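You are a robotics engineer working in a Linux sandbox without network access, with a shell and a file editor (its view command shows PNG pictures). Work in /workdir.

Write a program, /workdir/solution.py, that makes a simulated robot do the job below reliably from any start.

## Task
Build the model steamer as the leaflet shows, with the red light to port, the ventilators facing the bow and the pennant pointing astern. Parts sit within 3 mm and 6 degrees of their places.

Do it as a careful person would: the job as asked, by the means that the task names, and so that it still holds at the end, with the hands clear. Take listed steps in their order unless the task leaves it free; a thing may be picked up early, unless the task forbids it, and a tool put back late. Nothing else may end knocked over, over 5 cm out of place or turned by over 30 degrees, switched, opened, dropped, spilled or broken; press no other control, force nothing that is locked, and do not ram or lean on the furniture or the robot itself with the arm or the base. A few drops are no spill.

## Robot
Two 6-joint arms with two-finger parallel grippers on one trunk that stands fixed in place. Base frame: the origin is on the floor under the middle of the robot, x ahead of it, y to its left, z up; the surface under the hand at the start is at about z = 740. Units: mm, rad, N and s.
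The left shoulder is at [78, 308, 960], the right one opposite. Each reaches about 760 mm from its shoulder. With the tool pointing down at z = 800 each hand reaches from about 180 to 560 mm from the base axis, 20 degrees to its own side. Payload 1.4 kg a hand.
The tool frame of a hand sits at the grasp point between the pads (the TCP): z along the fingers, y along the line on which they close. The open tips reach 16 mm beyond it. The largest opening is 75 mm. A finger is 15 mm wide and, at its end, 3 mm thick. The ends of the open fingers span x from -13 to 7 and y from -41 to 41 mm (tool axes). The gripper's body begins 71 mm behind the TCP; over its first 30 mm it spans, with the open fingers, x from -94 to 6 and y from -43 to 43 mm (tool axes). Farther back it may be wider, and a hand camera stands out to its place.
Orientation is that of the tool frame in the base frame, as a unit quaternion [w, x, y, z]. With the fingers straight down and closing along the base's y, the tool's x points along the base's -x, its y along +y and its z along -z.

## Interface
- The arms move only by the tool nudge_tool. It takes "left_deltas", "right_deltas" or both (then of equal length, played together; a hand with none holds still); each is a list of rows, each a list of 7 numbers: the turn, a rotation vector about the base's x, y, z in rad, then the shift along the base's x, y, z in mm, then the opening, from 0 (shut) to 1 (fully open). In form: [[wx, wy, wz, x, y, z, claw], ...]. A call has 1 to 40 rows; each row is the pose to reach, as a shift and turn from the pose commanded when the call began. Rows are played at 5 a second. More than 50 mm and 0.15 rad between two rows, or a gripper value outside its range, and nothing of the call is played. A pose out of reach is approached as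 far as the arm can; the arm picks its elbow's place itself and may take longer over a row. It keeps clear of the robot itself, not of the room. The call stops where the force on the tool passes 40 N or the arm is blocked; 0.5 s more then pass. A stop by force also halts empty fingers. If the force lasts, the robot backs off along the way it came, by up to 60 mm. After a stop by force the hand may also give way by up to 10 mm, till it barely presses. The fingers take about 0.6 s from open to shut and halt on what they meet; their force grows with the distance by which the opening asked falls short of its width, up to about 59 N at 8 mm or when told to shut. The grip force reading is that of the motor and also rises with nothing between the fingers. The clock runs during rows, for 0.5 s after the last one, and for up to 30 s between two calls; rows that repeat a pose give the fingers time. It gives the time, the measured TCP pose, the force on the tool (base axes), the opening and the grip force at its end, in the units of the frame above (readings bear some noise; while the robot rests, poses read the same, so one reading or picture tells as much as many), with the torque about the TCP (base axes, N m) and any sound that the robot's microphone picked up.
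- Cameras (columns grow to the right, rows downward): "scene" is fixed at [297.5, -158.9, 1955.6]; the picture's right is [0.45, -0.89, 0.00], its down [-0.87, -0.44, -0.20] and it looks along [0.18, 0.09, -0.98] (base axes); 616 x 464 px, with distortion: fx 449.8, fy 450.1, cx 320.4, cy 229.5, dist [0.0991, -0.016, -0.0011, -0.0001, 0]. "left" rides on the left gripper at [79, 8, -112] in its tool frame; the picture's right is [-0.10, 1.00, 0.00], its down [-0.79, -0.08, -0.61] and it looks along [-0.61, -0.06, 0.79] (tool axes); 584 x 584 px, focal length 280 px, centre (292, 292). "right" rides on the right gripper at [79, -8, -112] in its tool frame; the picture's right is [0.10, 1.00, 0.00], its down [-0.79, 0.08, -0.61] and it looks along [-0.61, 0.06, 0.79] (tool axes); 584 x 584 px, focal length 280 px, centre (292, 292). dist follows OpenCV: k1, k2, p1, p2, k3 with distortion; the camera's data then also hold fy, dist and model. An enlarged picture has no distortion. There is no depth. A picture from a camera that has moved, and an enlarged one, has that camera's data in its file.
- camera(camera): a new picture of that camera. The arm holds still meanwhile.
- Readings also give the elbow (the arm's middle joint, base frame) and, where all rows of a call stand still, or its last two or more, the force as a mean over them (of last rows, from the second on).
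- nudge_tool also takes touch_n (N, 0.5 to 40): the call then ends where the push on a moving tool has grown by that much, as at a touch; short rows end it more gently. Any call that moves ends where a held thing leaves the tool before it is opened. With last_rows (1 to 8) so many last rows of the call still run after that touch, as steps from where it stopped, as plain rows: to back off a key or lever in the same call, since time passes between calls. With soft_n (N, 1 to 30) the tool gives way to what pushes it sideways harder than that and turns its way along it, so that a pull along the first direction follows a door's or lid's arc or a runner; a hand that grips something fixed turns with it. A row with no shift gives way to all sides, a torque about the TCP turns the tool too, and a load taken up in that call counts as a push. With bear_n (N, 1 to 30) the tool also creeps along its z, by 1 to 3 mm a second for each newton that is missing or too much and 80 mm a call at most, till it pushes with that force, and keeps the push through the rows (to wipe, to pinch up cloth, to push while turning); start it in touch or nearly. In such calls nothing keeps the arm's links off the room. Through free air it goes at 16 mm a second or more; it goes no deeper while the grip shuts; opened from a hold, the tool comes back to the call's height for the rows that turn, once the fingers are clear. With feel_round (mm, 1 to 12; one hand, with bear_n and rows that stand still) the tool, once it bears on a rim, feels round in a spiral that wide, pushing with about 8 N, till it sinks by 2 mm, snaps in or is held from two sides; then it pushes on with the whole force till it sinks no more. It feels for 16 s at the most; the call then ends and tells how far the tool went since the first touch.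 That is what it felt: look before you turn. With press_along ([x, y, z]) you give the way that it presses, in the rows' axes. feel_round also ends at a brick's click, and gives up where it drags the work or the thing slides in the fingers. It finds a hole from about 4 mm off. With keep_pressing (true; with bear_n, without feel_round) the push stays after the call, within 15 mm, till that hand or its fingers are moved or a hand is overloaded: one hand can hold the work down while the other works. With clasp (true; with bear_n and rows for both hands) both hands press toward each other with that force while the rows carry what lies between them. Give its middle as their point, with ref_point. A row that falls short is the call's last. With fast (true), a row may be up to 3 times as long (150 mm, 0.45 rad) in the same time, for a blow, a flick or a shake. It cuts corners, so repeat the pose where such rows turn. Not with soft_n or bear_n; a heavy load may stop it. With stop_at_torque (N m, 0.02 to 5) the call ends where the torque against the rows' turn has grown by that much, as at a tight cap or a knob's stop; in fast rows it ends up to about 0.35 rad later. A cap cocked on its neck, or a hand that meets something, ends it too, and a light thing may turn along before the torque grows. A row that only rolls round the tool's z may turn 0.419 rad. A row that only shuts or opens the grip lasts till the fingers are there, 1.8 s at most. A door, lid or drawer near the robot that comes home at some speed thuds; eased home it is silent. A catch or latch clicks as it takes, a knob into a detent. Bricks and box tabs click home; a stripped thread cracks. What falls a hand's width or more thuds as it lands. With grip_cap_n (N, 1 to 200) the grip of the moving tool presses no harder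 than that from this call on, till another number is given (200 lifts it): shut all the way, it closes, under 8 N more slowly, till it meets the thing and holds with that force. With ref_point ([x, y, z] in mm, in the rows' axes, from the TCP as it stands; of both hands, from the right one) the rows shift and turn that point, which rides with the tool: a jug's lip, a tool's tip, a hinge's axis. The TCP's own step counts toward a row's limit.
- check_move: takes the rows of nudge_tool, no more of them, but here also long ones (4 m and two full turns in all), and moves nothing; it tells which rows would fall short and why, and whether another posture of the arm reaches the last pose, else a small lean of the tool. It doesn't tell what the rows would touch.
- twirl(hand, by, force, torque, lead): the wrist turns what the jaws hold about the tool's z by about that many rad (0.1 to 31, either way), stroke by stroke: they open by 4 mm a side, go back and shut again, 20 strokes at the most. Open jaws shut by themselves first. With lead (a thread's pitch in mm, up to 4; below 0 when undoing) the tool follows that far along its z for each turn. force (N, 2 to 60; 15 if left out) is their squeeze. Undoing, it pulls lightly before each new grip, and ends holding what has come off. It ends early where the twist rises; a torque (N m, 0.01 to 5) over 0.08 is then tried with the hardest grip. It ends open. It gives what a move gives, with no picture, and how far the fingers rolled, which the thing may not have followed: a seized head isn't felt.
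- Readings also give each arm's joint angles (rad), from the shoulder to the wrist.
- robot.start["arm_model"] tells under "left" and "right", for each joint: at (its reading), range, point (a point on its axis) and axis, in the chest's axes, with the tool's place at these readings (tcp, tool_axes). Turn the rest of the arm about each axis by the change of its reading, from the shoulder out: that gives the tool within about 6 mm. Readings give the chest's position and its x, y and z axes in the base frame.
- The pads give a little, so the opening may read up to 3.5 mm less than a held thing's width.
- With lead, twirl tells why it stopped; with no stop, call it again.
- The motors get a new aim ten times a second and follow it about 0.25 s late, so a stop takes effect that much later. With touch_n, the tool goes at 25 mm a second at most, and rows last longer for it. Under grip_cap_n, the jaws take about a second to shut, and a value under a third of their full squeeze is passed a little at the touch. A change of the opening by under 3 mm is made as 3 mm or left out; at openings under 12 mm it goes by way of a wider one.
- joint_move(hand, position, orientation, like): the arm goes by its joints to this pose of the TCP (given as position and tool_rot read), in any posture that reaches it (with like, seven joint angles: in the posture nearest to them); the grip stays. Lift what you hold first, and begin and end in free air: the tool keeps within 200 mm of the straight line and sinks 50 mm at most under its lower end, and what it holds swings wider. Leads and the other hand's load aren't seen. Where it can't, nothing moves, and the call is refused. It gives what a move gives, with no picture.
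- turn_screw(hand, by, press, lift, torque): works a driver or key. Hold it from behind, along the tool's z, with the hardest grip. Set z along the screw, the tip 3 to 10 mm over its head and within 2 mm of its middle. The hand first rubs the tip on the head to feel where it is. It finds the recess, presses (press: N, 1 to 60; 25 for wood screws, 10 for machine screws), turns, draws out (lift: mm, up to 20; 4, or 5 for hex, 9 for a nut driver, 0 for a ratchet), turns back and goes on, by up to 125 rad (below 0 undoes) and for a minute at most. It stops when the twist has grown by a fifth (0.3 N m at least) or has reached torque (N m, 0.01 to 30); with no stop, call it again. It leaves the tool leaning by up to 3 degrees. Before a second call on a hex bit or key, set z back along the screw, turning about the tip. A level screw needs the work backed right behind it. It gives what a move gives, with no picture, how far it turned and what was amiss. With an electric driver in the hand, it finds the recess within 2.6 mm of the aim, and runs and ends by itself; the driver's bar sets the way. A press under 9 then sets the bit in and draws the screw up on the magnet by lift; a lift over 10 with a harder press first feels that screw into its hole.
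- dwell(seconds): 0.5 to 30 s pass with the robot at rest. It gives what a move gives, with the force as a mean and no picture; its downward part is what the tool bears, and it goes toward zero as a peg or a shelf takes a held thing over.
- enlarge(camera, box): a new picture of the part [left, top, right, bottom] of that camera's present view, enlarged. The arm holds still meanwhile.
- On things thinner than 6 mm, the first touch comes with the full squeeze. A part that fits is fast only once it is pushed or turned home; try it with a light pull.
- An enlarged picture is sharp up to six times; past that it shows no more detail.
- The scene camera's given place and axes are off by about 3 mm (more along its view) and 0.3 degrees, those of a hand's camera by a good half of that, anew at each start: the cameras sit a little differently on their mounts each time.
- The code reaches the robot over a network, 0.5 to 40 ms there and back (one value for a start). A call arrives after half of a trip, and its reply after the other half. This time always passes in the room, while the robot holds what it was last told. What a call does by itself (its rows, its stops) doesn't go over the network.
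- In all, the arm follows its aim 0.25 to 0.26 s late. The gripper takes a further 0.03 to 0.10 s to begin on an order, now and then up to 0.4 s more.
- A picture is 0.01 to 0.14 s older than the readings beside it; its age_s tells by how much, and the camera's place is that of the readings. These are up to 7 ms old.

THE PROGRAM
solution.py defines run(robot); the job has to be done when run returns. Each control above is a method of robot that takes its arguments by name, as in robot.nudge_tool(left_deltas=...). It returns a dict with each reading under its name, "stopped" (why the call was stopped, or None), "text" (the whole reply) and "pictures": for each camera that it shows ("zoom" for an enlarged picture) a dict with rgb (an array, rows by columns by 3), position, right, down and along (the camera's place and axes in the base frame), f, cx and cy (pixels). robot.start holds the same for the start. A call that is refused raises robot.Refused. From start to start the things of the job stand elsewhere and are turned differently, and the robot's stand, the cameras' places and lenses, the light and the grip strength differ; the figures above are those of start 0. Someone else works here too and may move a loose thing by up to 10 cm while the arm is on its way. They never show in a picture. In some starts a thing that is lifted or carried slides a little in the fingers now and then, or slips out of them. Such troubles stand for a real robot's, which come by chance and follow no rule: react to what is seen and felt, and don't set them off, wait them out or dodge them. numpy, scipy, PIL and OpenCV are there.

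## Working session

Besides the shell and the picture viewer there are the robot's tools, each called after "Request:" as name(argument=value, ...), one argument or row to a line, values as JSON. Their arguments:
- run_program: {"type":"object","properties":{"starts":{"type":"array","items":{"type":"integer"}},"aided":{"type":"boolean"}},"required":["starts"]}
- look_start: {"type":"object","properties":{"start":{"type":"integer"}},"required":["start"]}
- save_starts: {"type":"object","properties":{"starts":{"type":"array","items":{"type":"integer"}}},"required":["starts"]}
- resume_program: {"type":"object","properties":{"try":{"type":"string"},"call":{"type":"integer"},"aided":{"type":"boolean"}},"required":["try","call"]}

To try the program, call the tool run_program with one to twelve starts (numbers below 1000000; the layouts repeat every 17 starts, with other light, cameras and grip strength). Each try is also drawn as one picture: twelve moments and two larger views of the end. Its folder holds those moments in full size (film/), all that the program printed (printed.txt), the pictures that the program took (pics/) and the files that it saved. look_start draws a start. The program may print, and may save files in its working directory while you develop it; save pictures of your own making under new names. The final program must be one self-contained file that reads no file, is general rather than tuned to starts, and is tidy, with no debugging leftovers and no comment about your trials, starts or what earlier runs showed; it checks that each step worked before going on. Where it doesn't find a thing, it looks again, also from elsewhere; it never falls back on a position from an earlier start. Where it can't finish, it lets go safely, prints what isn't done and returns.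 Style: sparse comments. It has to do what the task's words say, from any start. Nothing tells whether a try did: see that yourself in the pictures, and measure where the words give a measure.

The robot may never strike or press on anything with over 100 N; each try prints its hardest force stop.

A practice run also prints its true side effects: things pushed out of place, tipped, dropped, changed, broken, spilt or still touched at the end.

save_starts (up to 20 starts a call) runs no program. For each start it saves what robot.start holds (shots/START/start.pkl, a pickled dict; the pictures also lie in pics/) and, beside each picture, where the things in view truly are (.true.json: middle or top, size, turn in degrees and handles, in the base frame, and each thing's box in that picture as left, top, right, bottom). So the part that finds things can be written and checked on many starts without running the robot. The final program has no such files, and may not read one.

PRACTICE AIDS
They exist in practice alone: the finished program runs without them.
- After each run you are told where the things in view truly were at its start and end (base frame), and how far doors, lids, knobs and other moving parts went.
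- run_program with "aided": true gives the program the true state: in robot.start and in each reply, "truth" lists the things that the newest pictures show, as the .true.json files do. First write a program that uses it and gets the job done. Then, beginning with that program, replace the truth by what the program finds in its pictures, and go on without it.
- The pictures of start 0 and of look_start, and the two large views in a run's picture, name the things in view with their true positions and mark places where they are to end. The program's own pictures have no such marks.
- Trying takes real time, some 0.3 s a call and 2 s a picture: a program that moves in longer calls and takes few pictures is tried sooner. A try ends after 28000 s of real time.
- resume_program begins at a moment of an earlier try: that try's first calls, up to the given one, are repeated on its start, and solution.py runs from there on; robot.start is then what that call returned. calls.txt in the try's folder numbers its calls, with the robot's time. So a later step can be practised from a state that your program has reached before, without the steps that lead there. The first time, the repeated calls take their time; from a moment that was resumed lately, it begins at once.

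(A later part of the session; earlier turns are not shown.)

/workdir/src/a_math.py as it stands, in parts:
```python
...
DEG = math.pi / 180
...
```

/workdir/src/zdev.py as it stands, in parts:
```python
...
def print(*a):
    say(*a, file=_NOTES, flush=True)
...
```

```bash
cd /workdir && sed -e 's/np.float64//g' runs/012_start16/notes.txt | cut -c1-190
```

```text
STEP 0 call 24 saloon r w58 tilt 11>11 lean -7 at [-1.  1. 28.] lee 19/23 open +17/+17 c0.9
   refit saloon [((1.0), (0.95), 176152), ((1.0), (0.76), 145948), ((1.0), (0.75), 126631), ((0.98), (0.11), 20723)]
   change [ 0.   -0.07  0.04] [-0.08 -0.34  0.06]
      truth-belief [ 0.06  0.34 -0.06] ship [-285. -220.   14.] yaw -90.0 / -90 tilt 0 / 0
   trim True 4 [0.09 0.07 0.04] [1.24 1.12 0.6 ]
   trim True 1 [-0.22 -0.7   0.34] [ 0.56 -0.92 -0.23]
   width 56.9 57.70662934804363
   held 0.9 386 [ 1.39 -0.2  -0.51] [-0.44  0.27  0.39]
      truth-belief [-1.1   0.14  0.19] ship [-282. -221.   32.] yaw -90.0 / 90 tilt 2 / 1
   held 0.79 451 [ 0.53  0.31 -0.15] [-0.29  0.08  0.17]
   carrier 0.92 13 [ 0.06  0.   -0.02]
   held 0.8 426 [ 0.2  -0.08 -0.02] [ 0.07  0.12 -0.47]
   carrier 0.54 42 [ 0.03 -0.01 -0.03]
   trim True 6 [-0.54 -0.88 -0.15] [-0.13  0.22 42.71]
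   sunk [-0.85  0.08 -0.17] [-0.63  0.01 31.7 ] lead 39.5
   glided [-0.38 -0.05  0.1 ] [ 0.11 -0.36  0.04]
   pressed 1 [-0.02 -0.52  0.15] [ 0.57 -0.44  0.14]
   after 0.88 440 [ 0.01 -0.1   0.02] [-0.02 -0.28  0.22]
      truth-belief [-0.03  0.01  0.38] ship [-5.  0. 99.] yaw -90.0 / 90 tilt 0 / 0
STEP 1 call 59 boat deck r w26 tilt 24>24 lean 0 at [-10.   0.  25.] lee 34/13 open +18/+13 c0.4
   refit boat deck [((0.91), (0.91), 126009), ((0.91), (0.9), 119402), ((0.91), (0.91), 119957), ((0.55), (0.42), 32181)]
   change [-0.08 -0.    0.01] [-0.1  -0.02 -0.02]
      truth-belief [0.1  0.03 0.01] ship [ 280. -140.   18.] yaw -90.0 / -90 tilt 0 / 0
   trim True 1 [ 0.01 -0.35 -0.28] [ 0.1  -0.29  1.34]
   trim True 1 [ 0.23 -0.38 -0.34] [-0.02 -0.37  0.98]
   width 25.6 26.000000000000004
   held 0.89 504 [-0.15  0.1   0.2 ] [0.91 0.2  0.22]
      truth-belief [ 0.18  0.34 -0.47] ship [ 280. -141.   39.] yaw -90.0 / -90 tilt 0 / 0
   held 0.84 501 [ 0.28 -0.06  0.18] [-0.19 -0.06  0.32]
   carrier 0.82 18 [-0.02 -0.    0.03]
   held 0.84 498 [ 0.03 -0.03  0.01] [ 0.02 -0.02 -0.07]
   carrier 0.83 38 [-0.01 -0.02  0.02]
   trim True 5 [-0.37  0.26  0.01] [ 0.16 -0.27 14.58]
   sunk [-0.15  0.96  0.04] [-0.63  0.54  9.5 ] lead 11.5
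   pressed 1 [-0.08 -0.1   0.15] [-0.11 -0.7  -0.22]
   after 0.83 612 [-0.14  0.39  0.06] [-0.12 -0.43  0.16]
      truth-belief [0.02 0.02 0.53] ship [ -5.   0. 131.] yaw -90.0 / -90 tilt 0 / 0
STEP 2 call 89 funnel l w26 tilt 56>56 lean 0 at [-10.   0.  65.] lee 64/31 open +18/+18 c5.3
   refit funnel [((0.39), (0.8), 65243), ((0.4), (0.8), 63644), ((0.18), (0.31), 14137), ((0.13), (0.29), 16936)]
   change [ 0.14 -0.09 -1.63] [-0.1  -1.15 -0.12]
      truth-belief [0.06 1.35 0.1 ] ship [-441.   98.   24.] yaw -1.0 / -3 tilt 0 / 0
   trim True 1 [ 0.45 -0.3   0.21] [-0.83  0.62 -0.92]
   trim True 1 [-0.13  0.04  0.05] [ 0.7   0.63 -0.35]
   width 23.8 25.8
   held 0.77 575 [-1.37  0.51 -1.23] [-1.26 -0.12  0.61]
      truth-belief [-0.7   1.87 -0.99] ship [-441.   97.   44.] yaw -1.0 / -1 tilt 1 / 1
   held 0.8 508 [-0.12  0.46 -0.07] [-0.1   0.04  0.29]
   carrier 0.57 557 [ 0.21 -0.19  0.13]
   held 0.79 549 [ 0.18 -0.69  0.3 ] [ 0.42 -0.08 -1.08]
   carrier 0.6 459 [ 0.27 -0.18 -0.03]
   trim True 5 [-0.78  0.   -0.02] [ 0.09  0.15 18.65]
   sunk [-0.53  0.34  0.06] [-0.07  0.88 15.5 ] lead 16
   pressed 1 [-0.1   0.04  0.04] [-0.51  0.75  0.65]
   after 0.75 644 [-0.24 -0.1   1.17] [ 0.36 -0.09  0.36]
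      truth-belief [0.76 0.21 0.76] ship [  9.   1. 167.] yaw -60.0 / -60 tilt 0 / 0
STEP 3 call 120 wheelhouse l w44 tilt 24>24 lean 0 at [-4.  0. 32.] lee 12/12 open +18/+18 c7.4 ->[  67. -173.    0.]t0
   refit wheelhouse [((0.19), (0.21), 9962), ((0.37), (0.22), 16985), ((0.33), (0.23), 13360), ((0.85), (0.68), 81647)]
   change [14.94 19.22  0.23] [ 5.21 -3.92 -0.77]
      truth-belief [-0.62  0.35  1.42] ship [-316.   91.   14.] yaw -38.0 / -38 tilt 24 / 24
STEP 3 call 123 wheelhouse l w44 tilt 24>48 lean 0 at [-9.  0. 29.] lee 8/14 open +18/+18 c9.8 ->[ 157. -137.    0.]t0
   refit wheelhouse [((0.9), (0.81), 94372), ((0.45), (0.12), 8962), ((0.23), (0.15), 8817), ((0.73), (0.25), 28854)]
   change [0.07 0.06 0.01] [-0.   -0.01 -0.12]
      truth-belief [-0.6   0.34  1.55] ship [-316.   91.   14.] yaw -38.0 / -38 tilt 24 / 24
   trim True 2 [-0.79 -0.77 -0.01] [-0.44  0.09 -1.21]
   trim True 1 [-0.37 -0.1   0.13] [1.09 0.27 0.03]
   width 43.4 44.2
   held 0.34 691 [-0.19 -2.08 -0.23] [-0.04 -0.03  0.17]
      truth-belief [0.36 0.02 2.53] ship [-316.   90.   38.] yaw -38.0 / -37 tilt 25 / 23
   held 0.4 575 [-0.   -2.01 -0.04] [-0.13  0.06 -0.6 ]
   set [-0.27  0.97  0.37]
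   after 0.71 640 [-0.12  0.08 -0.41] [-0.91  0.78 -0.35]
      truth-belief [-1.  2.  0.] ship [ 155. -138.   19.] yaw -60.0 / -60 tilt 0 / 0
STEP 3 call 148 wheelhouse r w44 tilt 32>32 lean 0 at [ 7.  0. 31.] lee 23/15 open +18/+15 c1.8
   refit wheelhouse [((0.93), (0.81), 79595), ((0.91), (0.84), 78142), ((0.8), (0.13), 10613)]
   change [ 0.12  0.06 -0.32] [-0.67  1.8   0.42]
      truth-belief [-0.28  0.2  -0.4 ] ship [ 155. -138.   19.] yaw -60.0 / -60 tilt 0 / 0
   trim True 1 [-0.08 -1.1   0.37] [ 1.34 -0.32 -2.  ]
   trim True 2 [-0.82 -0.74 -0.04] [ 0.59 -0.13 -0.22]
   width 43.4 44.2
   held 0.87 287 [0.05 0.35 0.11] [0.72 0.14 0.55]
      truth-belief [-1.01  0.37 -0.26] ship [ 155. -138.   44.] yaw -60.0 / 120 tilt 0 / 0
   held 0.85 255 [ 0.02 -0.09  0.  ] [ 0.03  0.   -0.11]
   carrier 0.76 305 [ 0.09 -0.06 -0.02]
   held 0.89 251 [-0.11 -0.07 -0.02] [ 0.06 -0.02 -0.09]
   carrier 0.7 350 [ 0.07 -0.07 -0.04]
   trim True 7 [ 0.06 -0.32 -1.02] [-0.12  0.06 13.78]
   sunk [ 0.09  0.75 -1.03] [-1.12 -0.22  5.82] lead 10
   pressed 1 [-0.08 -0.32  0.29] [0.48 0.81 1.58]
   pressed 3 [ 0.01 -0.11 -0.27] [-0.   -0.06  0.73]
   after 0.77 347 [ 4.03 -0.29 -0.52] [0.12 1.59 1.8 ]
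      truth-belief [-0.08  0.08  0.72] ship [ 58.   0. 137.] yaw 90.0 / -90 tilt 0 / 0
STEP 4 call 185 lifeboat r w20 tilt 21>21 lean -20 at [-1.  3. 25.] lee 47/23 open +14/+6 c5.0
   refit lifeboat [((0.85), (0.76), 48395), ((0.86), (0.76), 46318), ((0.64), (0.22), 9961)]
   change [-0.26  0.21  0.09] [0.03 0.2  0.04]
      truth-belief [ 0.02 -0.15 -0.03] ship [ 56. -97.  11.] yaw 91.0 / 91 tilt 0 / 0
   trim True 1 [0.28 0.09 0.13] [0.89 0.33 1.56]
   trim True 1 [ 0.39 -0.21  0.1 ] [0.35 0.79 0.63]
   width 18.4 20.2268204349526
   held 0.71 452 [ 3.03 -0.64 -2.3 ] [-0.45  0.15 -0.14]
      truth-belief [-0.14 -0.25  0.31] ship [ 56. -97.  35.] yaw 93.0 / 93 tilt 4 / 3
   held 0.72 394 [0.07 0.23 0.24] [-0.01 -0.06  0.02]
   carrier 0.72 182 [ 0.1   0.08 -0.  ]
   held 0.71 388 [ 0.17 -0.09  0.01] [0.02 0.02 0.06]
   carrier 0.7 66 [-0.48  0.23 -0.21]
   trim False 10 [ 0.65 -0.95  0.34] [-0.36 -0.39  6.02]
   sunk [ 0.58 -0.84  0.38] [-0.19 -0.88  2.3 ] lead 7
   pressed 1 [ 0.56 -0.42  0.08] [-0.48  1.03  6.2 ]
   pressed 3 [ 0.82 -0.32  0.23] [-0.13  2.23  5.91]
   pressed 6 [ 0.83 -0.25  0.32] [-0.58  2.34  4.49]
   pressed 12 [ 0.57 -0.26  0.2 ] [-0.87  2.23  3.2 ]
   after 0.14 501 [-3.   -0.37  0.13] [ 0.55 -0.14 -2.19]
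      truth-belief [-12.51   2.77  -1.42] ship [-55.  25. 127.] yaw 90.0 / 90 tilt 78 / 0
STEP 5 call 224 lifeboat r w20 tilt 24>24 lean -0 at [-3.  0. 24.] lee 49/21 open +13/+9 c1.7
   refit lifeboat [((0.31), (0.81), 23117), ((0.31), (0.81), 22005), ((0.01), (0.06), 921)]
   change [-0.18  0.14 -0.22] [-0.37  0.48  0.17]
      truth-belief [ 0.39 -0.43 -0.15] ship [-203. -123.   11.] yaw -163.0 / -163 tilt 0 / 0
   trim True 0 [-0.05 -0.13  0.14] [ 0.72  0.84 -1.5 ]
   trim True 1 [-0.33 -0.29 -0.09] [0.34 0.02 0.22]
   width 18.4 20.15357142857143
   held 0.72 405 [-1.11  0.27  0.67] [-0.27  0.18 -0.68]
      truth-belief [-0.31 -0.11 -0.53] ship [-202. -125.   33.] yaw -163.0 / 17 tilt 1 / 1
   held 0.69 357 [ 0.03  0.16 -0.05] [-0.05  0.08  0.36]
   carrier 0.71 346 [-0.05  0.03  0.  ]
   held 0.7 355 [-0.02 -0.16  0.01] [ 0.09 -0.06 -0.21]
   carrier 0.71 310 [-0.04  0.07 -0.03]
   trim False 10 [ 0.58 -0.45 -0.03] [-0.17 -0.7   8.1 ]
   sunk [ 0.44 -0.   -0.01] [-0.49 -0.17  1.23] lead 7
   pressed 1 [ 0.36 -0.18  0.2 ] [-0.02  0.49  0.35]
   after 0.74 473 [ 0.03 -0.51  0.19] [ 0.46  0.34 -0.29]
      truth-belief [ 1.06 -0.06  0.42] ship [-52. -37. 129.] yaw -90.0 / 90 tilt 0 / 0
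STEP 6 call 258 ventilator r w18 tilt 40>40 lean -0 at [ 7. -0. 44.] lee 48/25 open +6/+5 c13.8
   refit ventilator [((0.35), (0.81), 16394), ((0.45), (0.57), 12777), ((0.34), (0.38), 7899), ((0.54), (0.35), 4704)]
   change [-0.07 -0.19 -0.28] [ 0.34 -0.13 -0.16]
      truth-belief [0.59 0.19 0.14] ship [275. -42.  22.] yaw -180.0 / 180 tilt 0 / 0
   trim True 0 [0.04 0.11 0.03] [ 0.48 -0.44  0.91]
   trim True 0 [ 0.02 -0.05 -0.03] [0.02 0.07 0.49]
   width 16.6 18.347658881186064
   held 0.71 420 [ 1.08 -0.15 -0.01] [ 0.77  0.08 -0.21]
      truth-belief [ 0.99 -0.22  0.35] ship [275. -42.  46.] yaw 180.0 / 179 tilt 1 / 1
   held 0.73 388 [ 0.35 -0.23  0.68] [ 0.36 -0.13 -0.57]
   carrier 0.68 121 [-0.15  0.06 -0.17]
   held 0.7 395 [-0.39 -0.41 -0.69] [ 0.32  0.05 -0.58]
   carrier 0.58 106 [-0.09  0.05 -0.05]
   trim False 10 [ 2.17 -0.43  0.75] [ 0.55  0.13 11.88]
   sunk [2.05 0.11 0.84] [-0.43  0.42  5.76] lead 10
   pressed 1 [ 0.68 -0.13  0.32] [-0.64  0.96  0.94]
   pressed 3 [0.46 0.12 0.15] [-0.77  0.1   0.19]
   after 0.69 439 [-0.69  0.18 -0.26] [ 0.11 -1.09 -0.01]
      truth-belief [ 0.09 -0.46  0.75] ship [ 18.  38. 140.] yaw -90.0 / -90 tilt 0 / 0
STEP 7 call 292 ventilator r w19 tilt 48>48 lean -0 at [ 8. -2. 42.] lee 41/50 open +18/+9 c5.0
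   refit ventilator [((0.54), (0.72), 20562), ((0.62), (0.69), 20352), ((0.61), (0.57), 16514), ((0.72), (0.08), 1057)]
   change [-0.05 -0.14 -0.82] [-0.31  0.26 -0.26]
      truth-belief [ 0.37 -0.19  0.25] ship [309. -55.  22.] yaw 131.0 / 130 tilt 0 / 0
   trim True 1 [ 0.65 -0.31  0.37] [-0.11  1.21  0.77]
   trim True 0 [-0.12  0.19  0.22] [-0.33 -1.32  0.48]
   width 17.3 19.22784496590001
   held 0.72 440 [-0.34  0.43  1.3 ] [-1.04  0.21  1.43]
      truth-belief [0.19 1.77 0.54] ship [309. -55.  45.] yaw 130.0 / 130 tilt 1 / 1
   held 0.76 394 [ 0.49 -0.78  0.2 ] [ 0.53 -0.01 -0.96]
   carrier 0.65 211 [ 0.21 -0.46  0.33]
   held 0.78 390 [0.26 0.04 0.51] [-0.01 -0.01 -0.03]
   carrier 0.65 232 [ 0.24 -0.45  0.15]
   trim True 2 [ 0.37 -0.29  0.17] [ 0.25 -0.37 14.81]
   sunk [0.22 0.99 0.2 ] [-0.73 -0.18  4.34] lead 10
   pressed 1 [-0.03  0.55 -0.03] [-0.62 -1.06 -0.72]
   after 0.74 448 [0.23 0.12 0.32] [-0.06 -0.73  0.15]
      truth-belief [-0.14  0.01  0.57] ship [ 18. -38. 140.] yaw -89.0 / -90 tilt 0 / 0
STEP 8 call 318 binnacle l w15 tilt 16>16 lean 0 at [ 4.  0. 22.] lee 14/35 open +18/+13 c10.1 ->[-194. -101.    0.]t0
   refit binnacle [((0.48), (0.43), 3368), ((0.54), (0.5), 3906), ((0.09), (0.16), 618), ((0.42), (0.57), 3157)]
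   change [ 0.09  0.   -7.64] [ 0.37 -0.22 -0.05]
      truth-belief [0.14 0.19 0.06] ship [-254.   43.   10.] yaw -163.0 / -170 tilt 0 / 0
   trim False 5 [-0.31 -0.08  0.45] [-3.58  2.82  6.21]
   trim True 2 [-1.38 -0.23  0.11] [-0.51 -0.59  0.37]
   width 13.1 14.9
   held 0.5 163 [0.53 0.87 0.04] [-0.76 -0.01  2.44]
      truth-belief [-1.66 -0.12  2.83] ship [-254.   42.   35.] yaw -163.0 / 86 tilt 0 / 1
   held 0.58 149 [ 0.06 -2.29 -0.16] [ 2.    0.09 -2.55]
   set [-3.14  1.02  0.95]
   after 0.19 206 [-3.03 -0.55  0.18] [ 0.39 -0.35 -0.18]
      truth-belief [-2.  1.  0.] ship [-195. -103.   10.] yaw 171.0 / 60 tilt 0 / 0
STEP 8 call 346 binnacle r w15 tilt 16>16 lean -0 at [-3.  0. 23.] lee 31/20 open +13/+6 c4.2
   refit binnacle [((-1.0), (0.0), 0), ((-1.0), (0.0), 0), ((-1.0), (0.0), 0)]
TROUBLE the part is not where it was
STEP 9 call 350 red light r w13 tilt 32>32 lean 0 at [ 7.  0. 21.] lee 12/9 open +14/+5 c8.4
   refit red light [((0.2), (0.82), 3580), ((0.15), (0.68), 2430), ((0.06), (0.14), 380)]
   change [ 0.24 -0.85 -3.71] [-0.95 -0.08  2.95]
      truth-belief [ 0.42  0.29 -3.03] ship [246.  32.   9.] yaw -48.0 / -52 tilt 0 / 1
   trim True 2 [ 0.49 -0.74  0.03] [-0.02  1.08  0.72]
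   trim True 2 [ 0.49 -0.59  0.08] [-0.54  1.02 -0.64]
   width 11.3 12.9
   held 0.96 101 [-0.7   0.76 -0.48] [-0.61  0.    0.5 ]
      truth-belief [ 0.03  0.88 -2.56] ship [246.  31.  29.] yaw -48.0 / -127 tilt 1 / 2
   held 0.96 100 [-0.1   0.17 -0.12] [-0.06  0.03  0.1 ]
   carrier 0.73 139 [-0.09  0.05  0.  ]
   held 0.97 98 [ 0.11  0.09 -0.01] [ 0.06 -0.01 -0.12]
   carrier 0.8 134 [ 0.04  0.09 -1.24]
   trim False 10 [ 0.51 -1.55  1.1 ] [ 0.19 -0.66  9.95]
   sunk [ 0.58 -0.93  1.1 ] [-0.33 -0.45  4.04] lead 8
   pressed 1 [ 0.27 -0.58  0.37] [ 0.43 -0.63  2.57]
   pressed 3 [ 0.31 -0.51  0.12] [0.27 0.12 1.93]
   pressed 6 [ 0.44 -0.8   0.05] [-0.23 -0.24  0.41]
   after 0.79 232 [ 0.05  0.06 -0.23] [-0.27 -0.11  3.44]
      truth-belief [-0.04 -0.08  1.42] ship [ 67.  41. 127.] yaw -26.0 / -105 tilt 0 / 0
NO PLAN green light
STEP 11 call 390 capstan r w22 tilt 32>32 lean 0 at [-6.  0. 22.] lee 16/66 open +17/+9 c2.4
   refit capstan [((0.22), (0.85), 11337), ((0.23), (0.88), 11319), ((0.11), (0.23), 2312), ((0.29), (0.07), 686)]
   change [ 0.13 -0.27 -2.68] [-0.56  0.11  0.58]
      truth-belief [ 0.37  0.11 -0.61] ship [-275.  -55.    9.] yaw -90.0 / -93 tilt 0 / 0
   trim True 4 [ 1.11 -0.58 -0.07] [-0.49 -0.83 -0.18]
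   trim False 5 [ 0.28 -1.2  -0.11] [ 1.41 -0.59  0.78]
   width 20.3 22.0
   held 0.81 266 [-0.81 -0.21 -0.48] [ 0.16  0.24 -0.02]
      truth-belief [0.35 0.3  0.39] ship [-275.  -56.   30.] yaw -89.0 / 28 tilt 0 / 1
   held 0.77 252 [0.3  0.57 0.35] [-0.22  0.04  0.35]
   carrier 0.64 356 [ 0.05 -0.06 -0.08]
   held 0.82 252 [-0.29 -0.06 -0.21] [-0.09  0.03  0.13]
   carrier 0.7 312 [ 0.36 -0.16 -0.2 ]
   trim True 3 [-0.13 -0.06  1.09] [ 0.28  0.01 12.74]
   sunk [-0.23  0.45  1.08] [-0.95  0.22  7.01] lead 10.3
   pressed 1 [0.18 0.24 0.19] [-1.12 -0.56 -0.5 ]
   after 0.82 294 [-0.1  -0.32  0.14] [-0.6  -0.31  0.31]
      truth-belief [-0.36  0.16  0.15] ship [178.   0.  94.] yaw -117.0 / 0 tilt 0 / 0
STEP 12 call 425 stern cabin l w28 tilt 24>24 lean 0 at [-0. -4. 26.] lee 34/27 open +18/+14 c0.6
   refit stern cabin [((0.97), (0.83), 89256), ((0.97), (0.83), 85001), ((0.69), (0.23), 18936), ((0.64), (0.1), 7879)]
   change [ 0.13 -0.    0.22] [ 0.11 -1.   -0.05]
      truth-belief [-0.13  0.97  0.06] ship [-262. -151.   11.] yaw 165.0 / 165 tilt 0 / 0
   trim True 0 [-0.01  0.14  0.06] [ 1.39 -0.96  0.81]
   trim True 3 [-0.43 -0.09 -0.1 ] [-0.24  1.31  0.11]
   width 27.4 27.900000000000006
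   held 0.87 480 [ 0.18 -0.3  -0.06] [ 0.39  0.02 -0.22]
      truth-belief [-0.74  0.95  0.57] ship [-262. -150.   35.] yaw 165.0 / 165 tilt 0 / 0
   held 0.79 468 [ 0.4  -0.03  0.18] [-0.65 -0.02  1.13]
   carrier 0.62 328 [ 0.38  0.06 -0.37]
   held 0.74 465 [0.07 0.23 0.05] [ 0.45 -0.21 -0.69]
   carrier 0.68 289 [ 0.4   0.1  -0.43]
   trim False 10 [-0.54  0.38 -0.79] [-1.14 -0.9  13.07]
   sunk [-0.27  0.88 -0.73] [-0.69 -0.85  8.56] lead 8.3
   pressed 1 [ 0.   -0.11  0.16] [ 0.63  0.31 -0.02]
   after 0.82 456 [ 0.08 -0.18  0.57] [ 1.38 -0.   -1.21]
      truth-belief [-0.37 -0.09  0.83] ship [-178.    0.   96.] yaw -90.0 / -90 tilt 0 / 0
STEP 13 call 462 hatch cover l w35 tilt 25>25 lean -7 at [-1. -4. 23.] lee 51/16 open +13/+6 c5.0
   refit hatch cover [((0.92), (0.87), 93032), ((0.94), (0.86), 90962), ((0.62), (0.1), 8520), ((0.95), (0.88), 57021)]
   change [ 0.28  0.06 -0.14] [ 0.51 -0.69 -0.12]
      truth-belief [-0.48  0.63  0.14] ship [-107. -243.    8.] yaw 61.0 / 61 tilt 0 / 0
   trim True 0 [0.12 0.09 0.13] [-0.62 -0.36  0.31]
   trim True 2 [0.06 0.08 0.2 ] [-0.01  0.81  0.68]
   width 33.5 34.86561346964149
   held 0.76 647 [ 0.89  0.13 -0.42] [ 0.62  0.   -0.51]
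      truth-belief [-0.31  0.29 -0.17] ship [-108. -243.   32.] yaw 61.0 / -119 tilt 1 / 1
   held 0.74 594 [ 0.3  -0.02 -0.14] [-0.26 -0.    0.62]
   carrier 0.63 141 [ 0.19 -0.04  0.  ]
   held 0.75 590 [ 0.01 -0.04 -0.08] [ 0.08  0.02 -0.09]
   carrier 0.56 111 [-0.16  0.1  -0.03]
   trim True 4 [-0.12 -0.29  0.08] [-0.37  0.03 11.84]
   sunk [0.25 0.38 0.02] [-0.74 -0.62  4.28] lead 6.6
   pressed 1 [ 0.19 -0.07 -0.09] [ 0.21  0.07 -0.12]
   after 0.76 671 [ 0.15  0.29 -0.12] [ 0.23  0.23 -0.08]
      truth-belief [ 0.16 -0.1   0.43] ship [-118.    0.   93.] yaw 90.0 / -90 tilt 0 / 0
STEP 14 call 491 hatch cover r w46 tilt 16>16 lean 0 at [ 4.  0. 23.] lee 13/17 open +18/+6 c4.0
   refit hatch cover [((1.0), (0.93), 113124), ((1.0), (0.93), 108958), ((0.77), (0.09), 8979), ((1.0), (0.94), 70126)]
   change [ 0.18 -0.04  0.27] [-0.05 -0.29 -0.18]
      truth-belief [0.06 0.24 0.17] ship [ -14. -200.    8.] yaw -82.0 / -82 tilt 0 / 0
   trim True 1 [ 0.52 -0.91 -0.47] [ 0.17  0.08 -1.49]
   trim True 0 [-0.08 -0.26 -0.2 ] [-0.14  1.08  0.62]
   width 45.2 45.900000000000006
   held 0.4 879 [-0.18  9.12 -0.32] [-1.48  0.26  2.17]
      truth-belief [-0.09 -0.01  1.95] ship [ -14. -199.   31.] yaw -82.0 / -81 tilt 0 / 9
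   held 0.41 764 [0.32 0.14 0.18] [-0.28 -0.17  0.46]
   carrier 0.73 130 [-0.01  0.04 -0.05]
   held 0.51 714 [-0.56  1.63 -0.33] [-2.05  0.63  3.73]
   carrier 0.71 109 [-0.04  0.16 -0.02]
   trim False 10 [ 2.05 -1.57 -0.58] [-1.08  0.    8.91]
   sunk [ 2.11 -0.84 -0.71] [-2.34 -0.91  2.54] lead 6.6
   pressed 1 [ 0.19 -0.41  0.19] [ 0.7  -0.96  1.32]
   pressed 3 [-0.35  0.07  0.11] [-0.56 -0.72 -3.88]
   after 0.81 860 [ 0.   -0.15  0.11] [0.14 0.17 0.07]
      truth-belief [ 0.05 -0.16  0.42] ship [108.   0.  93.] yaw -90.0 / -90 tilt 0 / 0
STEP 15 call 527 flagstaff r w6 tilt 24>24 lean 0 at [ 5.  0. 83.] lee 23/16 open +18/+18 c10.3 ->[ 330. -240.    0.]t0
   refit flagstaff [((0.64), (0.85), 6719), ((-0.01), (0.47), 1893)]
   change [ 1.95 -0.32 -0.03] [-0.16 -2.87 -0.65]
   trim True 1 [-0.38 -0.53 -0.  ] [-1.11  0.26  0.58]
   trim True 2 [ 0.22 -0.59 -0.19] [-0.09 -0.92  0.77]
   width 4.5 6.2
   held 0.95 29 [-0.21  0.53 -0.18] [-0.22 -0.11  0.98]
   held 0.89 29 [ 0.02  0.06 -0.05] [-0.49 -0.04  0.64]
   held 0.9 27 [-0.06 -0.12 -0.01] [ 0.03  0.   -0.13]
   trim True 3 [-0.18 -0.51 -0.37] [-0.17 -0.38 23.88]
   sunk [ 0.54  0.78 -0.18] [-2.06  0.25 16.85] lead 20
   glided [0.12 0.56 0.01] [-4.06  0.25  0.51]
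   pressed 1 [0.01 0.56 0.04] [-3.48  0.28 -2.56]
   after 0.93 214 [0.25 0.31 2.21] [ 0.51  0.21 -0.11]
STEP 15 call 557 flagstaff r w6 tilt 48>48 lean 0 at [-8.  2. 80.] lee 8/30 open +13/+14 c3.9
   refit flagstaff [((0.81), (0.55), 15160), ((0.75), (0.14), 4130), ((0.69), (0.07), 1829), ((0.7), (0.17), 4943)]
   change [-0.08  0.33  2.36] [ 2.03 -0.66 -0.5 ]
   trim False 5 [ 1.2  -0.94 -1.65] [  2.11   0.78 -25.  ]
   trim False 5 [-0.46  2.41  1.08] [ -3.16   0.16 -34.47]
   width 0.0 6.186725324079342
   held 0.12 441 [0.73 0.65 0.49] [-0.75 -0.08 -0.52]
   held 0.1 223 [ 0.93 -0.59  0.33] [-0.09 -0.1  -0.01]
   carrier 0.96 250 [-0.06 -0.2  -0.02]
   held 0.14 246 [-1.33 -0.17 -0.56] [-1.72  0.12 -1.61]
   carrier 0.98 215 [-0.04 -0.13 -0.06]
   trim False 10 [ -1.6  -10.17 -10.63] [-23.87   4.16  50.97]
   sunk [ -3.25  -7.64 -11.51] [-42.18   4.86  37.59] lead 16
   pressed 1 [ 0.24  0.6  -1.66] [-23.06   0.2   21.21]
   pressed 3 [-2.04  3.06 -1.98] [-33.94  -9.23   0.71]
   after 0.02 299 [ 0.18 -0.14  0.03] [-0.02 -0.07 -0.15]
STEP 16 call 601 mainmast r w10 tilt 48>48 lean 0 at [-4.  0. 72.] lee 21/12 open +18/+18 c0.9
TROUBLE no free way
STEP 17 call 601 foremast r w10 tilt 24>24 lean 0 at [-4. -0. 55.] lee 27/17 open +14/+12 c0.3
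   refit foremast [((-0.8), (0.16), -177), ((0.46), (0.2), 678), ((0.94), (0.35), 1270), ((0.94), (0.25), 617)]
TROUBLE the part is not where it was
NO PLAN lamp
```

View /workdir/runs/012_start16/film.png

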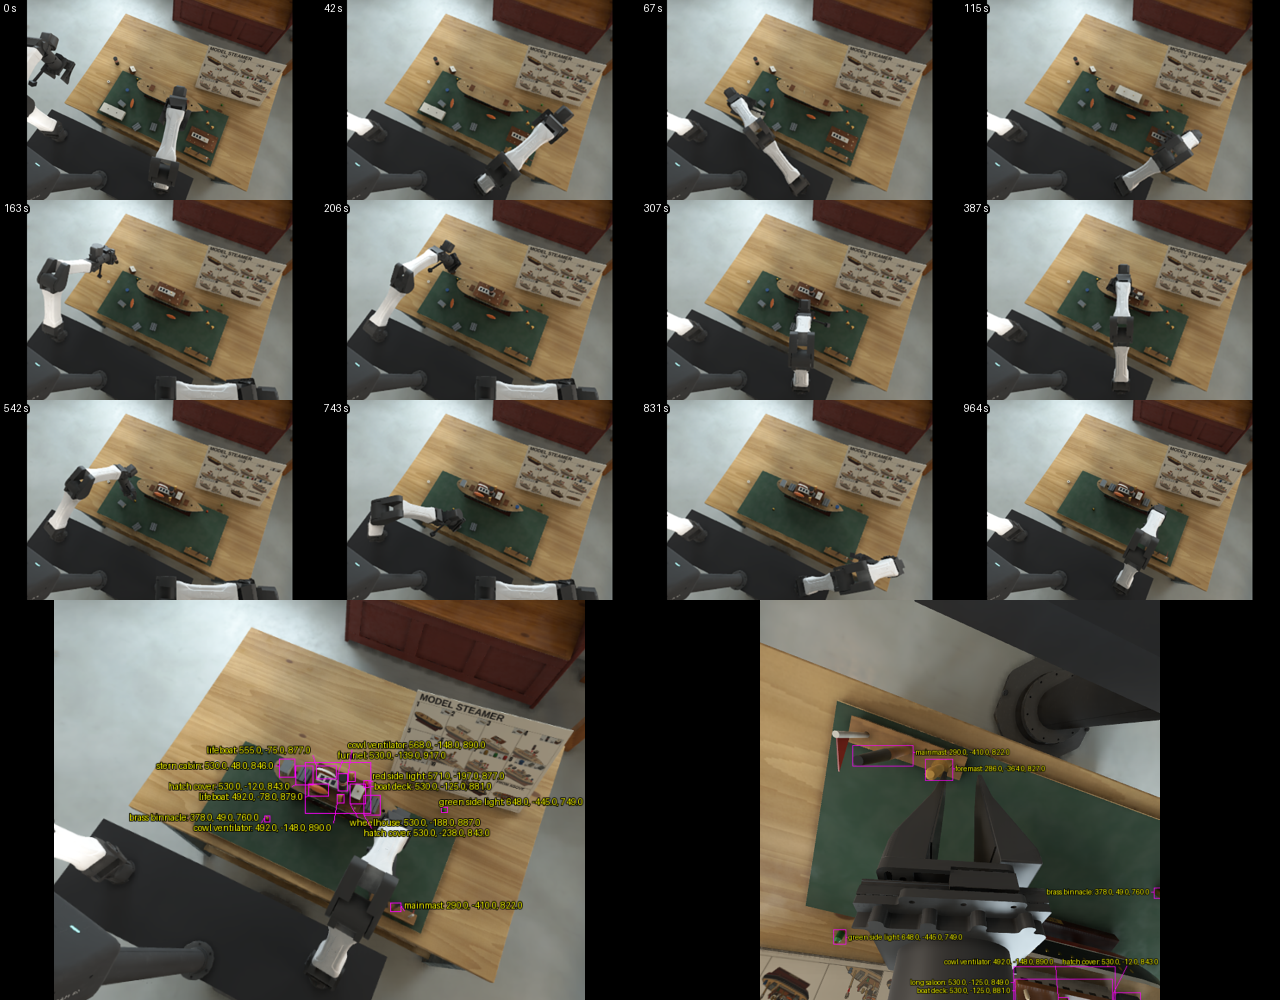

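```bash
cd /workdir && sed -e 's/np.float64//g' runs/012_start3/notes.txt | cut -c1-170 | grep -v "carrier\|refit" | head -100; ls runs/012_start16/pics | wc -l; cat mont.py
```

```text
STEP 0 call 24 saloon r w58 tilt 33>33 lean -7 at [-31.   1.  26.] lee 23/27 open +17/+17 c2.2
   change [ 0.03  0.01 -0.33] [ 0.68  0.44 -0.22]
      truth-belief [-0.79 -0.3   0.21] ship [-308. -200.   14.] yaw -139.0 / -139 tilt 0 / 0
   trim True 1 [-0.23 -0.42 -0.08] [0.62 0.12 0.18]
   trim True 1 [ 0.06 -0.19 -0.06] [0.64 0.47 0.95]
   width 57.7 58.02569977003784
   held 0.88 416 [0.62 0.15 0.21] [-0.33  0.06 -0.05]
      truth-belief [-2.65  1.67  0.42] ship [-302. -204.   26.] yaw -140.0 / 40 tilt 2 / 2
   held 0.9 416 [-0.06  0.07 -0.05] [-0.17  0.32  0.25]
   held 0.92 412 [ 0.02 -0.62 -0.23] [0.   0.03 0.03]
   trim False 10 [-0.41 -0.34 -0.1 ] [-1.18 -1.7  45.14]
   sunk [-0.93  0.87 -0.13] [-2.25 -3.03 37.11] lead 39.5
   glided [ 0.85 -0.82 -0.54] [-2.18 -1.43 35.22]
   pressed 1 [ 1.18 -1.08 -0.22] [-0.26  1.09 25.92]
   pressed 3 [ 1.17 -1.03 -0.21] [-0.08  1.27 25.43]
   pressed 6 [ 1.1  -0.87 -0.3 ] [-0.48  0.33 23.94]
   pressed 12 [ 0.97 -0.55 -0.42] [-0.93  0.4  21.91]
   after 0.88 410 [ 0.18 -0.1  -0.37] [ 0.16  0.27 -0.39]
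      truth-belief [-0.01 -0.01  0.23] ship [-5.  0. 99.] yaw -90.0 / 90 tilt 0 / 0
STEP 1 call 63 boat deck r w10 tilt 32>32 lean 0 at [17. -5. 41.] lee 44/36 open +14/+18 c2.1
   change [-0.05  0.01  0.04] [ 0.34  0.14 -0.3 ]
      truth-belief [-0.33 -0.12  0.32] ship [ 280. -140.   18.] yaw -90.0 / -90 tilt 0 / 0
   trim True 1 [ 0.91 -0.1   0.31] [0.24 0.32 0.4 ]
   trim True 0 [-0.06 -0.06  0.15] [ 0.13 -1.39 -0.61]
   width 8.9 9.945218953682733
   held 0.76 794 [-0.22  0.02 -0.35] [-0.46  0.5   0.29]
      truth-belief [-0.55  0.81  0.59] ship [ 280. -141.   41.] yaw -90.0 / -90 tilt 0 / 0
   held 0.68 789 [-0.07  0.16  0.09] [-0.08 -0.05  0.15]
   held 0.71 789 [-0.2  -0.37  0.05] [ 0.03 -0.    0.01]
   trim False 10 [0.94 0.53 0.17] [-0.83 -0.   16.27]
   sunk [0.58 1.36 0.2 ] [-2.74 -0.78 10.87] lead 11.5
   pressed 1 [-0.06  0.07  0.15] [-0.6   0.03 -1.03]
   after 0.73 787 [-0.    0.24 -0.05] [0.23 0.17 0.07]
      truth-belief [-0.02 -0.04  0.5 ] ship [ -5.   0. 131.] yaw -90.0 / -90 tilt 0 / 0
STEP 2 call 97 funnel l w26 tilt 56>56 lean 0 at [-10.   0.  65.] lee 41/26 open +18/+18 c5.3
   change [ 0.16  0.04 -1.85] [-1.11  0.27 -0.06]
      truth-belief [ 0.92 -0.13  0.05] ship [-415.   99.   24.] yaw 44.0 / 42 tilt 0 / 0
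   trim True 1 [-0.18  0.44 -0.01] [ 0.72 -0.35 -1.89]
   trim True 3 [-0.34 -0.14 -0.54] [-0.16 -0.31 -0.42]
   width 24.1 25.8
   held 0.79 588 [-4.16  0.13 -2.05] [0.85 0.04 0.42]
      truth-belief [ 1.98 -0.09  1.29] ship [-415.   97.   41.] yaw 43.0 / 47 tilt 1 / 2
   held 0.81 521 [0.09 0.72 0.05] [-0.08 -0.08  0.33]
   held 0.78 562 [-0.21 -0.45 -0.17] [ 0.32 -0.   -0.86]
   trim True 3 [-0.19 -0.17 -0.39] [ 0.17 -0.23 18.68]
   sunk [ 0.08  0.31 -0.39] [ 0.01 -0.02 14.63] lead 16
   pressed 1 [-0.25  0.27 -0.17] [-0.93 -0.32 -0.24]
   after 0.75 698 [-0.17 -0.37 -0.45] [-0.05  0.56  0.63]
      truth-belief [-0.2   0.08  0.8 ] ship [  9.   0. 167.] yaw -64.0 / -60 tilt 0 / 0
STEP 3 call 128 wheelhouse l w30 tilt 8>8 lean 0 at [ 0.  2. 33.] lee 29/35 open +18/+18 c9.3 ->[-126. -169.    0.]t0
   change [-0.05 -0.09 -0.07] [-0.19 -0.29  0.09]
      truth-belief [ 0.17  0.3  -0.09] ship [-433. -138.    9.] yaw -57.0 / -57 tilt 0 / 0
   trim True 1 [ 0.45 -0.57 -0.12] [-1.14 -0.75  0.31]
   trim True 1 [ 0.07 -0.44  0.05] [-0.21  0.11  0.42]
   width 29.2 30.200000000000003
   held 0.69 421 [ 0.02 -0.05 -0.21] [ 0.26 -0.09  0.62]
      truth-belief [ 0.03  0.67 -0.1 ] ship [-433. -139.   30.] yaw -57.0 / -57 tilt 0 / 0
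   held 0.7 366 [0.28 0.19 0.16] [-0.07  0.05 -0.12]
   set [-2.62  2.63  0.13]
   after 0.26 401 [ 1.71 -0.93  0.26] [ 0.66  1.06 -0.78]
      truth-belief [-3.  4.  0.] ship [-130. -172.   19.] yaw 150.0 / 150 tilt 0 / 0
STEP 3 call 149 wheelhouse r w44 tilt 40>40 lean 0 at [ 8.  0. 30.] lee 30/17 open +8/+14 c4.0
   change [0.02 0.01 0.17] [-4.07  3.83  0.13]
      truth-belief [ 1.06  0.15 -0.13] ship [-130. -172.   19.] yaw 150.0 / 150 tilt 0 / 0
   trim True 0 [-0.16 -0.13 -0.01] [0.99 0.73 0.11]
   trim True 0 [-0.21 -0.05 -0.1 ] [ 0.06  1.14 -0.79]
   width 43.3 44.2
   held 0.79 441 [0.32 1.1  0.29] [ 0.7   0.45 -0.02]
      truth-belief [ 0.59 -0.83 -1.07] ship [-127. -173.   38.] yaw 150.0 / 150 tilt 1 / 1
   held 0.83 307 [-0.06  2.38  0.16] [-0.48 -0.44  0.95]
   held 0.84 303 [-0.    0.06  0.07] [-0.06 -0.15  0.1 ]
   trim False 10 [ 0.33  0.56 -0.4 ] [-0.26  0.4   7.79]
   sunk [ 0.46  0.9  -0.53] [-0.36 -0.51  4.09] lead 10
   pressed 1 [0.17 0.01 0.12] [-0.12  0.95  0.96]
   pressed 3 [0.46 0.06 0.1 ] [-0.47  0.79 -0.77]
   after 0.3 453 [ 5.7   0.06 -0.65] [0.18 1.95 2.02]
      truth-belief [-1.5  -0.    0.86] ship [ 58.  -1. 137.] yaw -90.0 / -90 tilt 0 / 0
STEP 4 call 185 lifeboat l w20 tilt 51>51 lean 20 at [-9. -3. 24.] lee 47/14 open +17/+6 c8.7
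   change [0.23 0.06 0.36] [ 0.29 -0.87  0.33]
      truth-belief [-0.29  0.76 -0.31] ship [  84. -259.   11.] yaw -34.0 / -34 tilt 0 / 0
   trim False 5 [-9.92  4.6   2.77] [-46.75  36.05 -26.71]
   trim False 5 [-10.74  11.07  -2.96] [-47.64  38.09 -20.69]
   width 0.0 20.266958734040458
   held 0.06 627 [-2.47 -1.69  1.25] [ 0.84  0.03 -0.03]
      truth-belief [-36.27 -11.13 -74.67] ship [  84. -259.   11.] yaw -34.0 / -29 tilt 0 / 4
Traceback (most recent call last):
  File "solution.py", line 1735, in dev_run
    main(robot)
    ~~~~^^^^^^^
  File "solution.py", line 1793, in main
    sup,e=place(site,m)
          ~~~~~^^^^^^^^
  File "solution.py", line 1659, in place
    site.travel(arm, arm.solve(shifted(planned, UP * (lead + HOVER)) @ inv(arm.grip)), site.room())
    ~~~~~~~~~~~^^^^^^^^^^^^^^^^^^^^^^^^^^^^^^^^^^^^^^^^^^^^^^^^^^^^^^^^^^^^^^^^^^^^^^^^^^^^^^^^^^^^
  File "solution.py", line 1080, in travel
    ends = room.clearance(np.array([arm.pose(start), arm.pose(goal)]), points)
  File "solution.py", line 953, in clearance
    out[first:first + 200] = np.max([np.minimum(n * self.CELL, steep * (P[..., 2] - level[cells]).min(1))
                                                                                    ~~~~~^^^^^^^
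404
import sys,cv2,numpy as np
def mont(ims,cols,out,scale=1):
    ims=[cv2.imread(i) if isinstance(i,str) else i for i in ims]
    if scale!=1: ims=[cv2.resize(i,None,fx=scale,fy=scale,interpolation=cv2.INTER_CUBIC if scale>1 else cv2.INTER_AREA) for i in ims]
    h=max(i.shape[0] for i in ims);w=max(i.shape[1] for i in ims)
    rows=(len(ims)+cols-1)//cols
    M=np.zeros((rows*h,cols*w,3),np.uint8)
    for k,i in enumerate(ims):
        r,c=divmod(k,cols);M[r*h:r*h+i.shape[0],c*w:c*w+i.shape[1]]=i
    cv2.imwrite(out,M)
if __name__=='__main__':
    mont(sys.argv[4:],int(sys.argv[2]),sys.argv[1],float(sys.argv[3]))
```

```bash
cd /workdir && sed -n 186,204p runs/012_start3/calls.txt | cut -c1-260; echo; sed -n 558,582p runs/012_start16/calls.txt | cut -c1-260; cat > t38.py <<'E'
from dev import *
for d,a,b in (('runs/012_start3',186,200),('runs/012_start16',558,578)):
    log=pickle.load(open(d+'/log.pkl','rb'))
    for e in log:
        if e['call']=='nudge_tool' and a<=e['n']<=b:
            h='left' if 'left_deltas' in e['kw'] else 'right';r=e['r']
            print(e['n'],h,len(e['kw'][h+'_deltas']),np.array(e['kw'][h+'_deltas'][-1]),np.array(r[h+'_position']),np.array(r[h+'_joint angles'])/DEG,np.array(r[h+'_ft_force']),r['stopped'],[k for k in r if not k.startswith(('left','right','chest'))])
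E
python3 t38.py
```

```text
186 313.6 s nudge_tool
187 320.8 s nudge_tool
188 320.8 s camera
189 320.9 s enlarge
190 326.1 s nudge_tool
191 329.1 s nudge_tool
192 332.2 s nudge_tool
193 335.1 s nudge_tool
194 338.2 s nudge_tool
195 341.1 s nudge_tool
196 345.7 s nudge_tool
197 348.7 s nudge_tool
198 351.6 s nudge_tool
199 354.4 s nudge_tool
200 357.1 s nudge_tool
201 360.2 s nudge_tool
202 361.1 s nudge_tool
203 363.7 s nudge_tool
204 363.7 s camera

558 873.0 s nudge_tool
559 873.0 s camera
560 873.0 s enlarge
561 875.9 s nudge_tool
562 877.5 s nudge_tool
563 879.0 s nudge_tool
564 880.5 s nudge_tool
565 882.2 s nudge_tool
566 884.0 s nudge_tool
567 886.7 s nudge_tool
568 889.8 s nudge_tool
569 893.1 s nudge_tool
570 896.3 s nudge_tool
571 899.4 s nudge_tool
572 902.5 s nudge_tool
573 903.4 s nudge_tool
574 907.6 s nudge_tool
575 907.6 s camera
576 907.6 s enlarge
577 913.6 s nudge_tool
578 913.6 s camera
579 913.7 s enlarge
580 917.4 s nudge_tool
581 917.4 s camera
582 917.4 s enlarge
186 right 23 [  -0.87   -0.28    0.46 -387.76 -388.52  150.6     0.78] [ 182.4 -560.6 1039.6] [-64.97   0.8    0.    89.38  75.    89.09  -2.58] [ 1.9 -2.8  2. ] None ['stopped', 't', 'truth']
187 left 37 [   0.52   -0.55   -1.72   96.25 -714.87 -232.79    0.49] [ 300.7 -154.   868.2] [ 72.88  36.78   0.    94.02   9.68 130.12  18.62] [0.4 1.3 1.8] None ['stopped', 't', 'truth']
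190 left 20 [  0.    -0.     0.01  14.71  -6.59 -12.45   0.49] [ 315.2 -158.9  849.8] [ 71.51  40.91   0.    91.67   7.68 130.    17.88] [-0.4  1.2  0.3] None ['stopped', 't', 'truth']
191 left 12 [-0.02  0.04 -0.01 -1.92  4.41  3.34  0.49] [ 311.4 -152.4  852.1] [ 70.87  38.62   0.    94.08   7.91 127.2   18.51] [-0.5  4.2 -1. ] None ['stopped', 't', 'truth']
192 left 12 [-0.01  0.04 -0.01 -6.31  2.87  4.27  0.49] [ 306.5 -152.1  858.3] [ 70.7   37.13   0.    94.02  10.03 125.08  19.88] [ 1.5 -3.2  0.3] None ['stopped', 't', 'truth']
193 left 12 [ 0.01  0.03 -0.   -4.28  2.3   3.47  0.49] [ 302.8 -149.7  862.5] [ 70.59  36.1    0.    93.68  12.32 123.82  20.4 ] [ 0.5 -0.9  0.1] None ['stopped', 't', 'truth']
194 left 13 [-0.03  0.    0.02  6.43 -2.6  -6.1   0.49] [ 308.3 -149.4  852.6] [ 69.9   37.13   0.    94.88   9.4  123.47  21.03] [-1.4  4.2 -1.1] None ['stopped', 't', 'truth']
195 left 12 [-0.02  0.    0.01  1.04 -1.07 -0.56  0.49] [ 311.2 -154.1  856.5] [ 69.67  37.01   0.    94.6    8.42 123.19  21.72] [ 1.3 -2.2  0.8] None ['stopped', 't', 'truth']
196 left 20 [  0.08  -0.1    0.    23.78 -11.03 -19.68   0.49] [ 334.5 -164.3  836.3] [ 69.5   44.4    0.    89.32   5.1  128.57  15.93] [-1.6  6.1  0.7] None ['stopped', 't', 'truth']
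197 left 12 [-0.06  0.13 -0.04 -0.57  4.98  3.24  0.49] [ 330.5 -158.8  836.6] [ 66.98  41.31   0.    91.39   7.22 119.4   17.7 ] [-0.1  0.8  1.3] None ['stopped', 't', 'truth']
198 left 12 [-0.06  0.1  -0.02  1.66  1.2   0.    0.49] [ 332.4 -156.5  835.7] [ 64.52  39.99   0.    92.42   7.62 112.01  19.02] [-4.   6.3  0.7] None ['stopped', 't', 'truth']
199 left 11 [-0.02  0.01  0.01 -1.11 -0.43 -0.87  0.49] [ 332.6 -155.3  834. ] [ 64.23  39.71   0.    93.39   6.7  111.73  20.63] [-1.7  7.6  0.4] None ['stopped', 't', 'truth']
200 left 11 [-0.02  0.01  0.02 -0.07 -0.04 -0.11  0.49] [ 332.9 -156.7  835.7] [ 64.11  39.48   0.    93.62   6.19 111.61  22.4 ] [-0.2  0.  -0.2] None ['stopped', 't', 'truth']
558 right 20 [ -0.18  -1.26  -0.23 -57.95  10.61 -15.52   0.26] [ 252.9 -448.9  859.5] [-50.88 -25.9    0.   162.2    3.21  64.57 -23.38] [ 1.5 -0.1  1.5] None ['stopped', 't', 'truth']
561 right 12 [ -0.     0.     0.04  16.83  -5.84 -15.12   0.26] [ 262.  -451.8  851. ] [-50.08 -20.4    0.   161.92  -1.72  63.71 -23.89] [-2.2  0.1  0.8] None ['stopped', 't', 'truth']
562 right 5 [ 0.   -0.   -0.01 -5.17  0.79  4.25  0.26] [ 258.9 -451.7  854.6] [-50.88 -22.17   0.   161.92  -0.11  63.43 -24.12] [ 0.1  1.  -1.8] None ['stopped', 't', 'truth']
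563 right 5 [ 0.   -0.   -0.01 -3.35  0.28  2.45  0.26] [ 255.5 -451.   856.1] [-51.62 -23.38   0.   161.92   1.49  62.8  -24.69] [ 1.1 -0.1 -1. ] None ['stopped', 't', 'truth']
564 right 5 [-0.02 -0.    0.02 -2.83  2.31  5.51  0.26] [ 253.1 -449.4  862.2] [-51.91 -26.18   0.   161.98   3.9   62.51 -26.13] [ 0.5  0.3 -2.1] None ['stopped', 't', 'truth']
565 right 6 [ 0.    0.   -0.   -1.96 -1.33 -1.93  0.26] [ 250.7 -449.6  859.4] [-52.6  -25.38   0.   161.92   4.13  61.99 -26.7 ] [-0.2  0.4 -2.1] None ['stopped', 't', 'truth']
566 right 6 [ 0.03 -0.01 -0.03 -0.64 -0.11  0.8   0.26] [ 250.2 -449.   860.6] [-53.29 -25.73   0.   161.92   4.3   61.42 -24.92] [ 1.3 -1.4 -2.3] None ['stopped', 't', 'truth']
567 right 19 [ -0.02   0.02   0.03  31.72  -5.92 -27.68   0.26] [ 263.7 -452.9  851.4] [-50.42 -19.88   0.   161.69  -2.29  63.2  -23.38] [-2.3  1.4  0.6] None ['stopped', 't', 'truth']
568 right 13 [-0.01  0.03  0.02 -1.88  4.32  0.22  0.26] [ 267.1 -454.4  855.7] [-48.82 -20.23   0.   160.43  -0.8   65.09 -23.49] [ 2.  -2.2 -2.2] None ['stopped', 't', 'truth']
569 right 13 [ 0.    0.02 -0.   -0.66 -0.11  0.09  0.26] [ 265.7 -454.7  856.6] [-48.41 -20.51   0.   159.63   0.92  66.18 -23.72] [ 2.5 -3.6  0. ] None ['stopped', 't', 'truth']
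570 right 13 [-0.01  0.01  0.02 -0.56  0.28  0.1   0.26] [ 263.5 -452.8  854.5] [-48.41 -20.28   0.   159.63   1.89  65.78 -25.32] [ 0.  -0.6 -0.5] None ['stopped', 't', 'truth']
571 right 13 [ 0.01  0.01 -0.02  0.49  0.09 -0.14  0.26] [ 265.  -452.4  854.5] [-48.19 -19.88   0.   159.28   1.78  66.   -24.18] [ 1.4  0.  -2.1] None ['stopped', 't', 'truth']
572 right 13 [-0.01 -0.    0.02 -0.31 -0.31  0.22  0.26] [ 264.  -452.9  854.3] [-48.59 -19.82   0.   159.     2.52  65.37 -25.78] [ 0.7 -2.9 -1.3] None ['stopped', 't', 'truth']
573 right 1 [0. 0. 0. 0. 0. 0. 0.] [ 264.  -453.3  854.4] [-48.7  -19.82   0.   159.11   2.41  65.37 -25.78] [ 1.  -1.9  1.2] None ['stopped', 't', 'truth']
574 right 18 [  0.    -0.01  -0.03 -19.68   1.46  70.25   0.  ] [ 246.3 -450.9  927. ] [-52.71 -34.61   0.   148.68  27.1   63.2  -27.5 ] [-0.3 -0.9  1.2] None ['stopped', 't', 'truth']
577 right 27 [  0.03  -0.02   1.54 255.22 496.98  63.76   0.  ] [497.2  45.2 993.1] [ 31.4   41.02   0.    54.37  46.58  58.9  -30.08] [-6.  -2.9 -2.2] None ['stopped', 't', 'truth']
```

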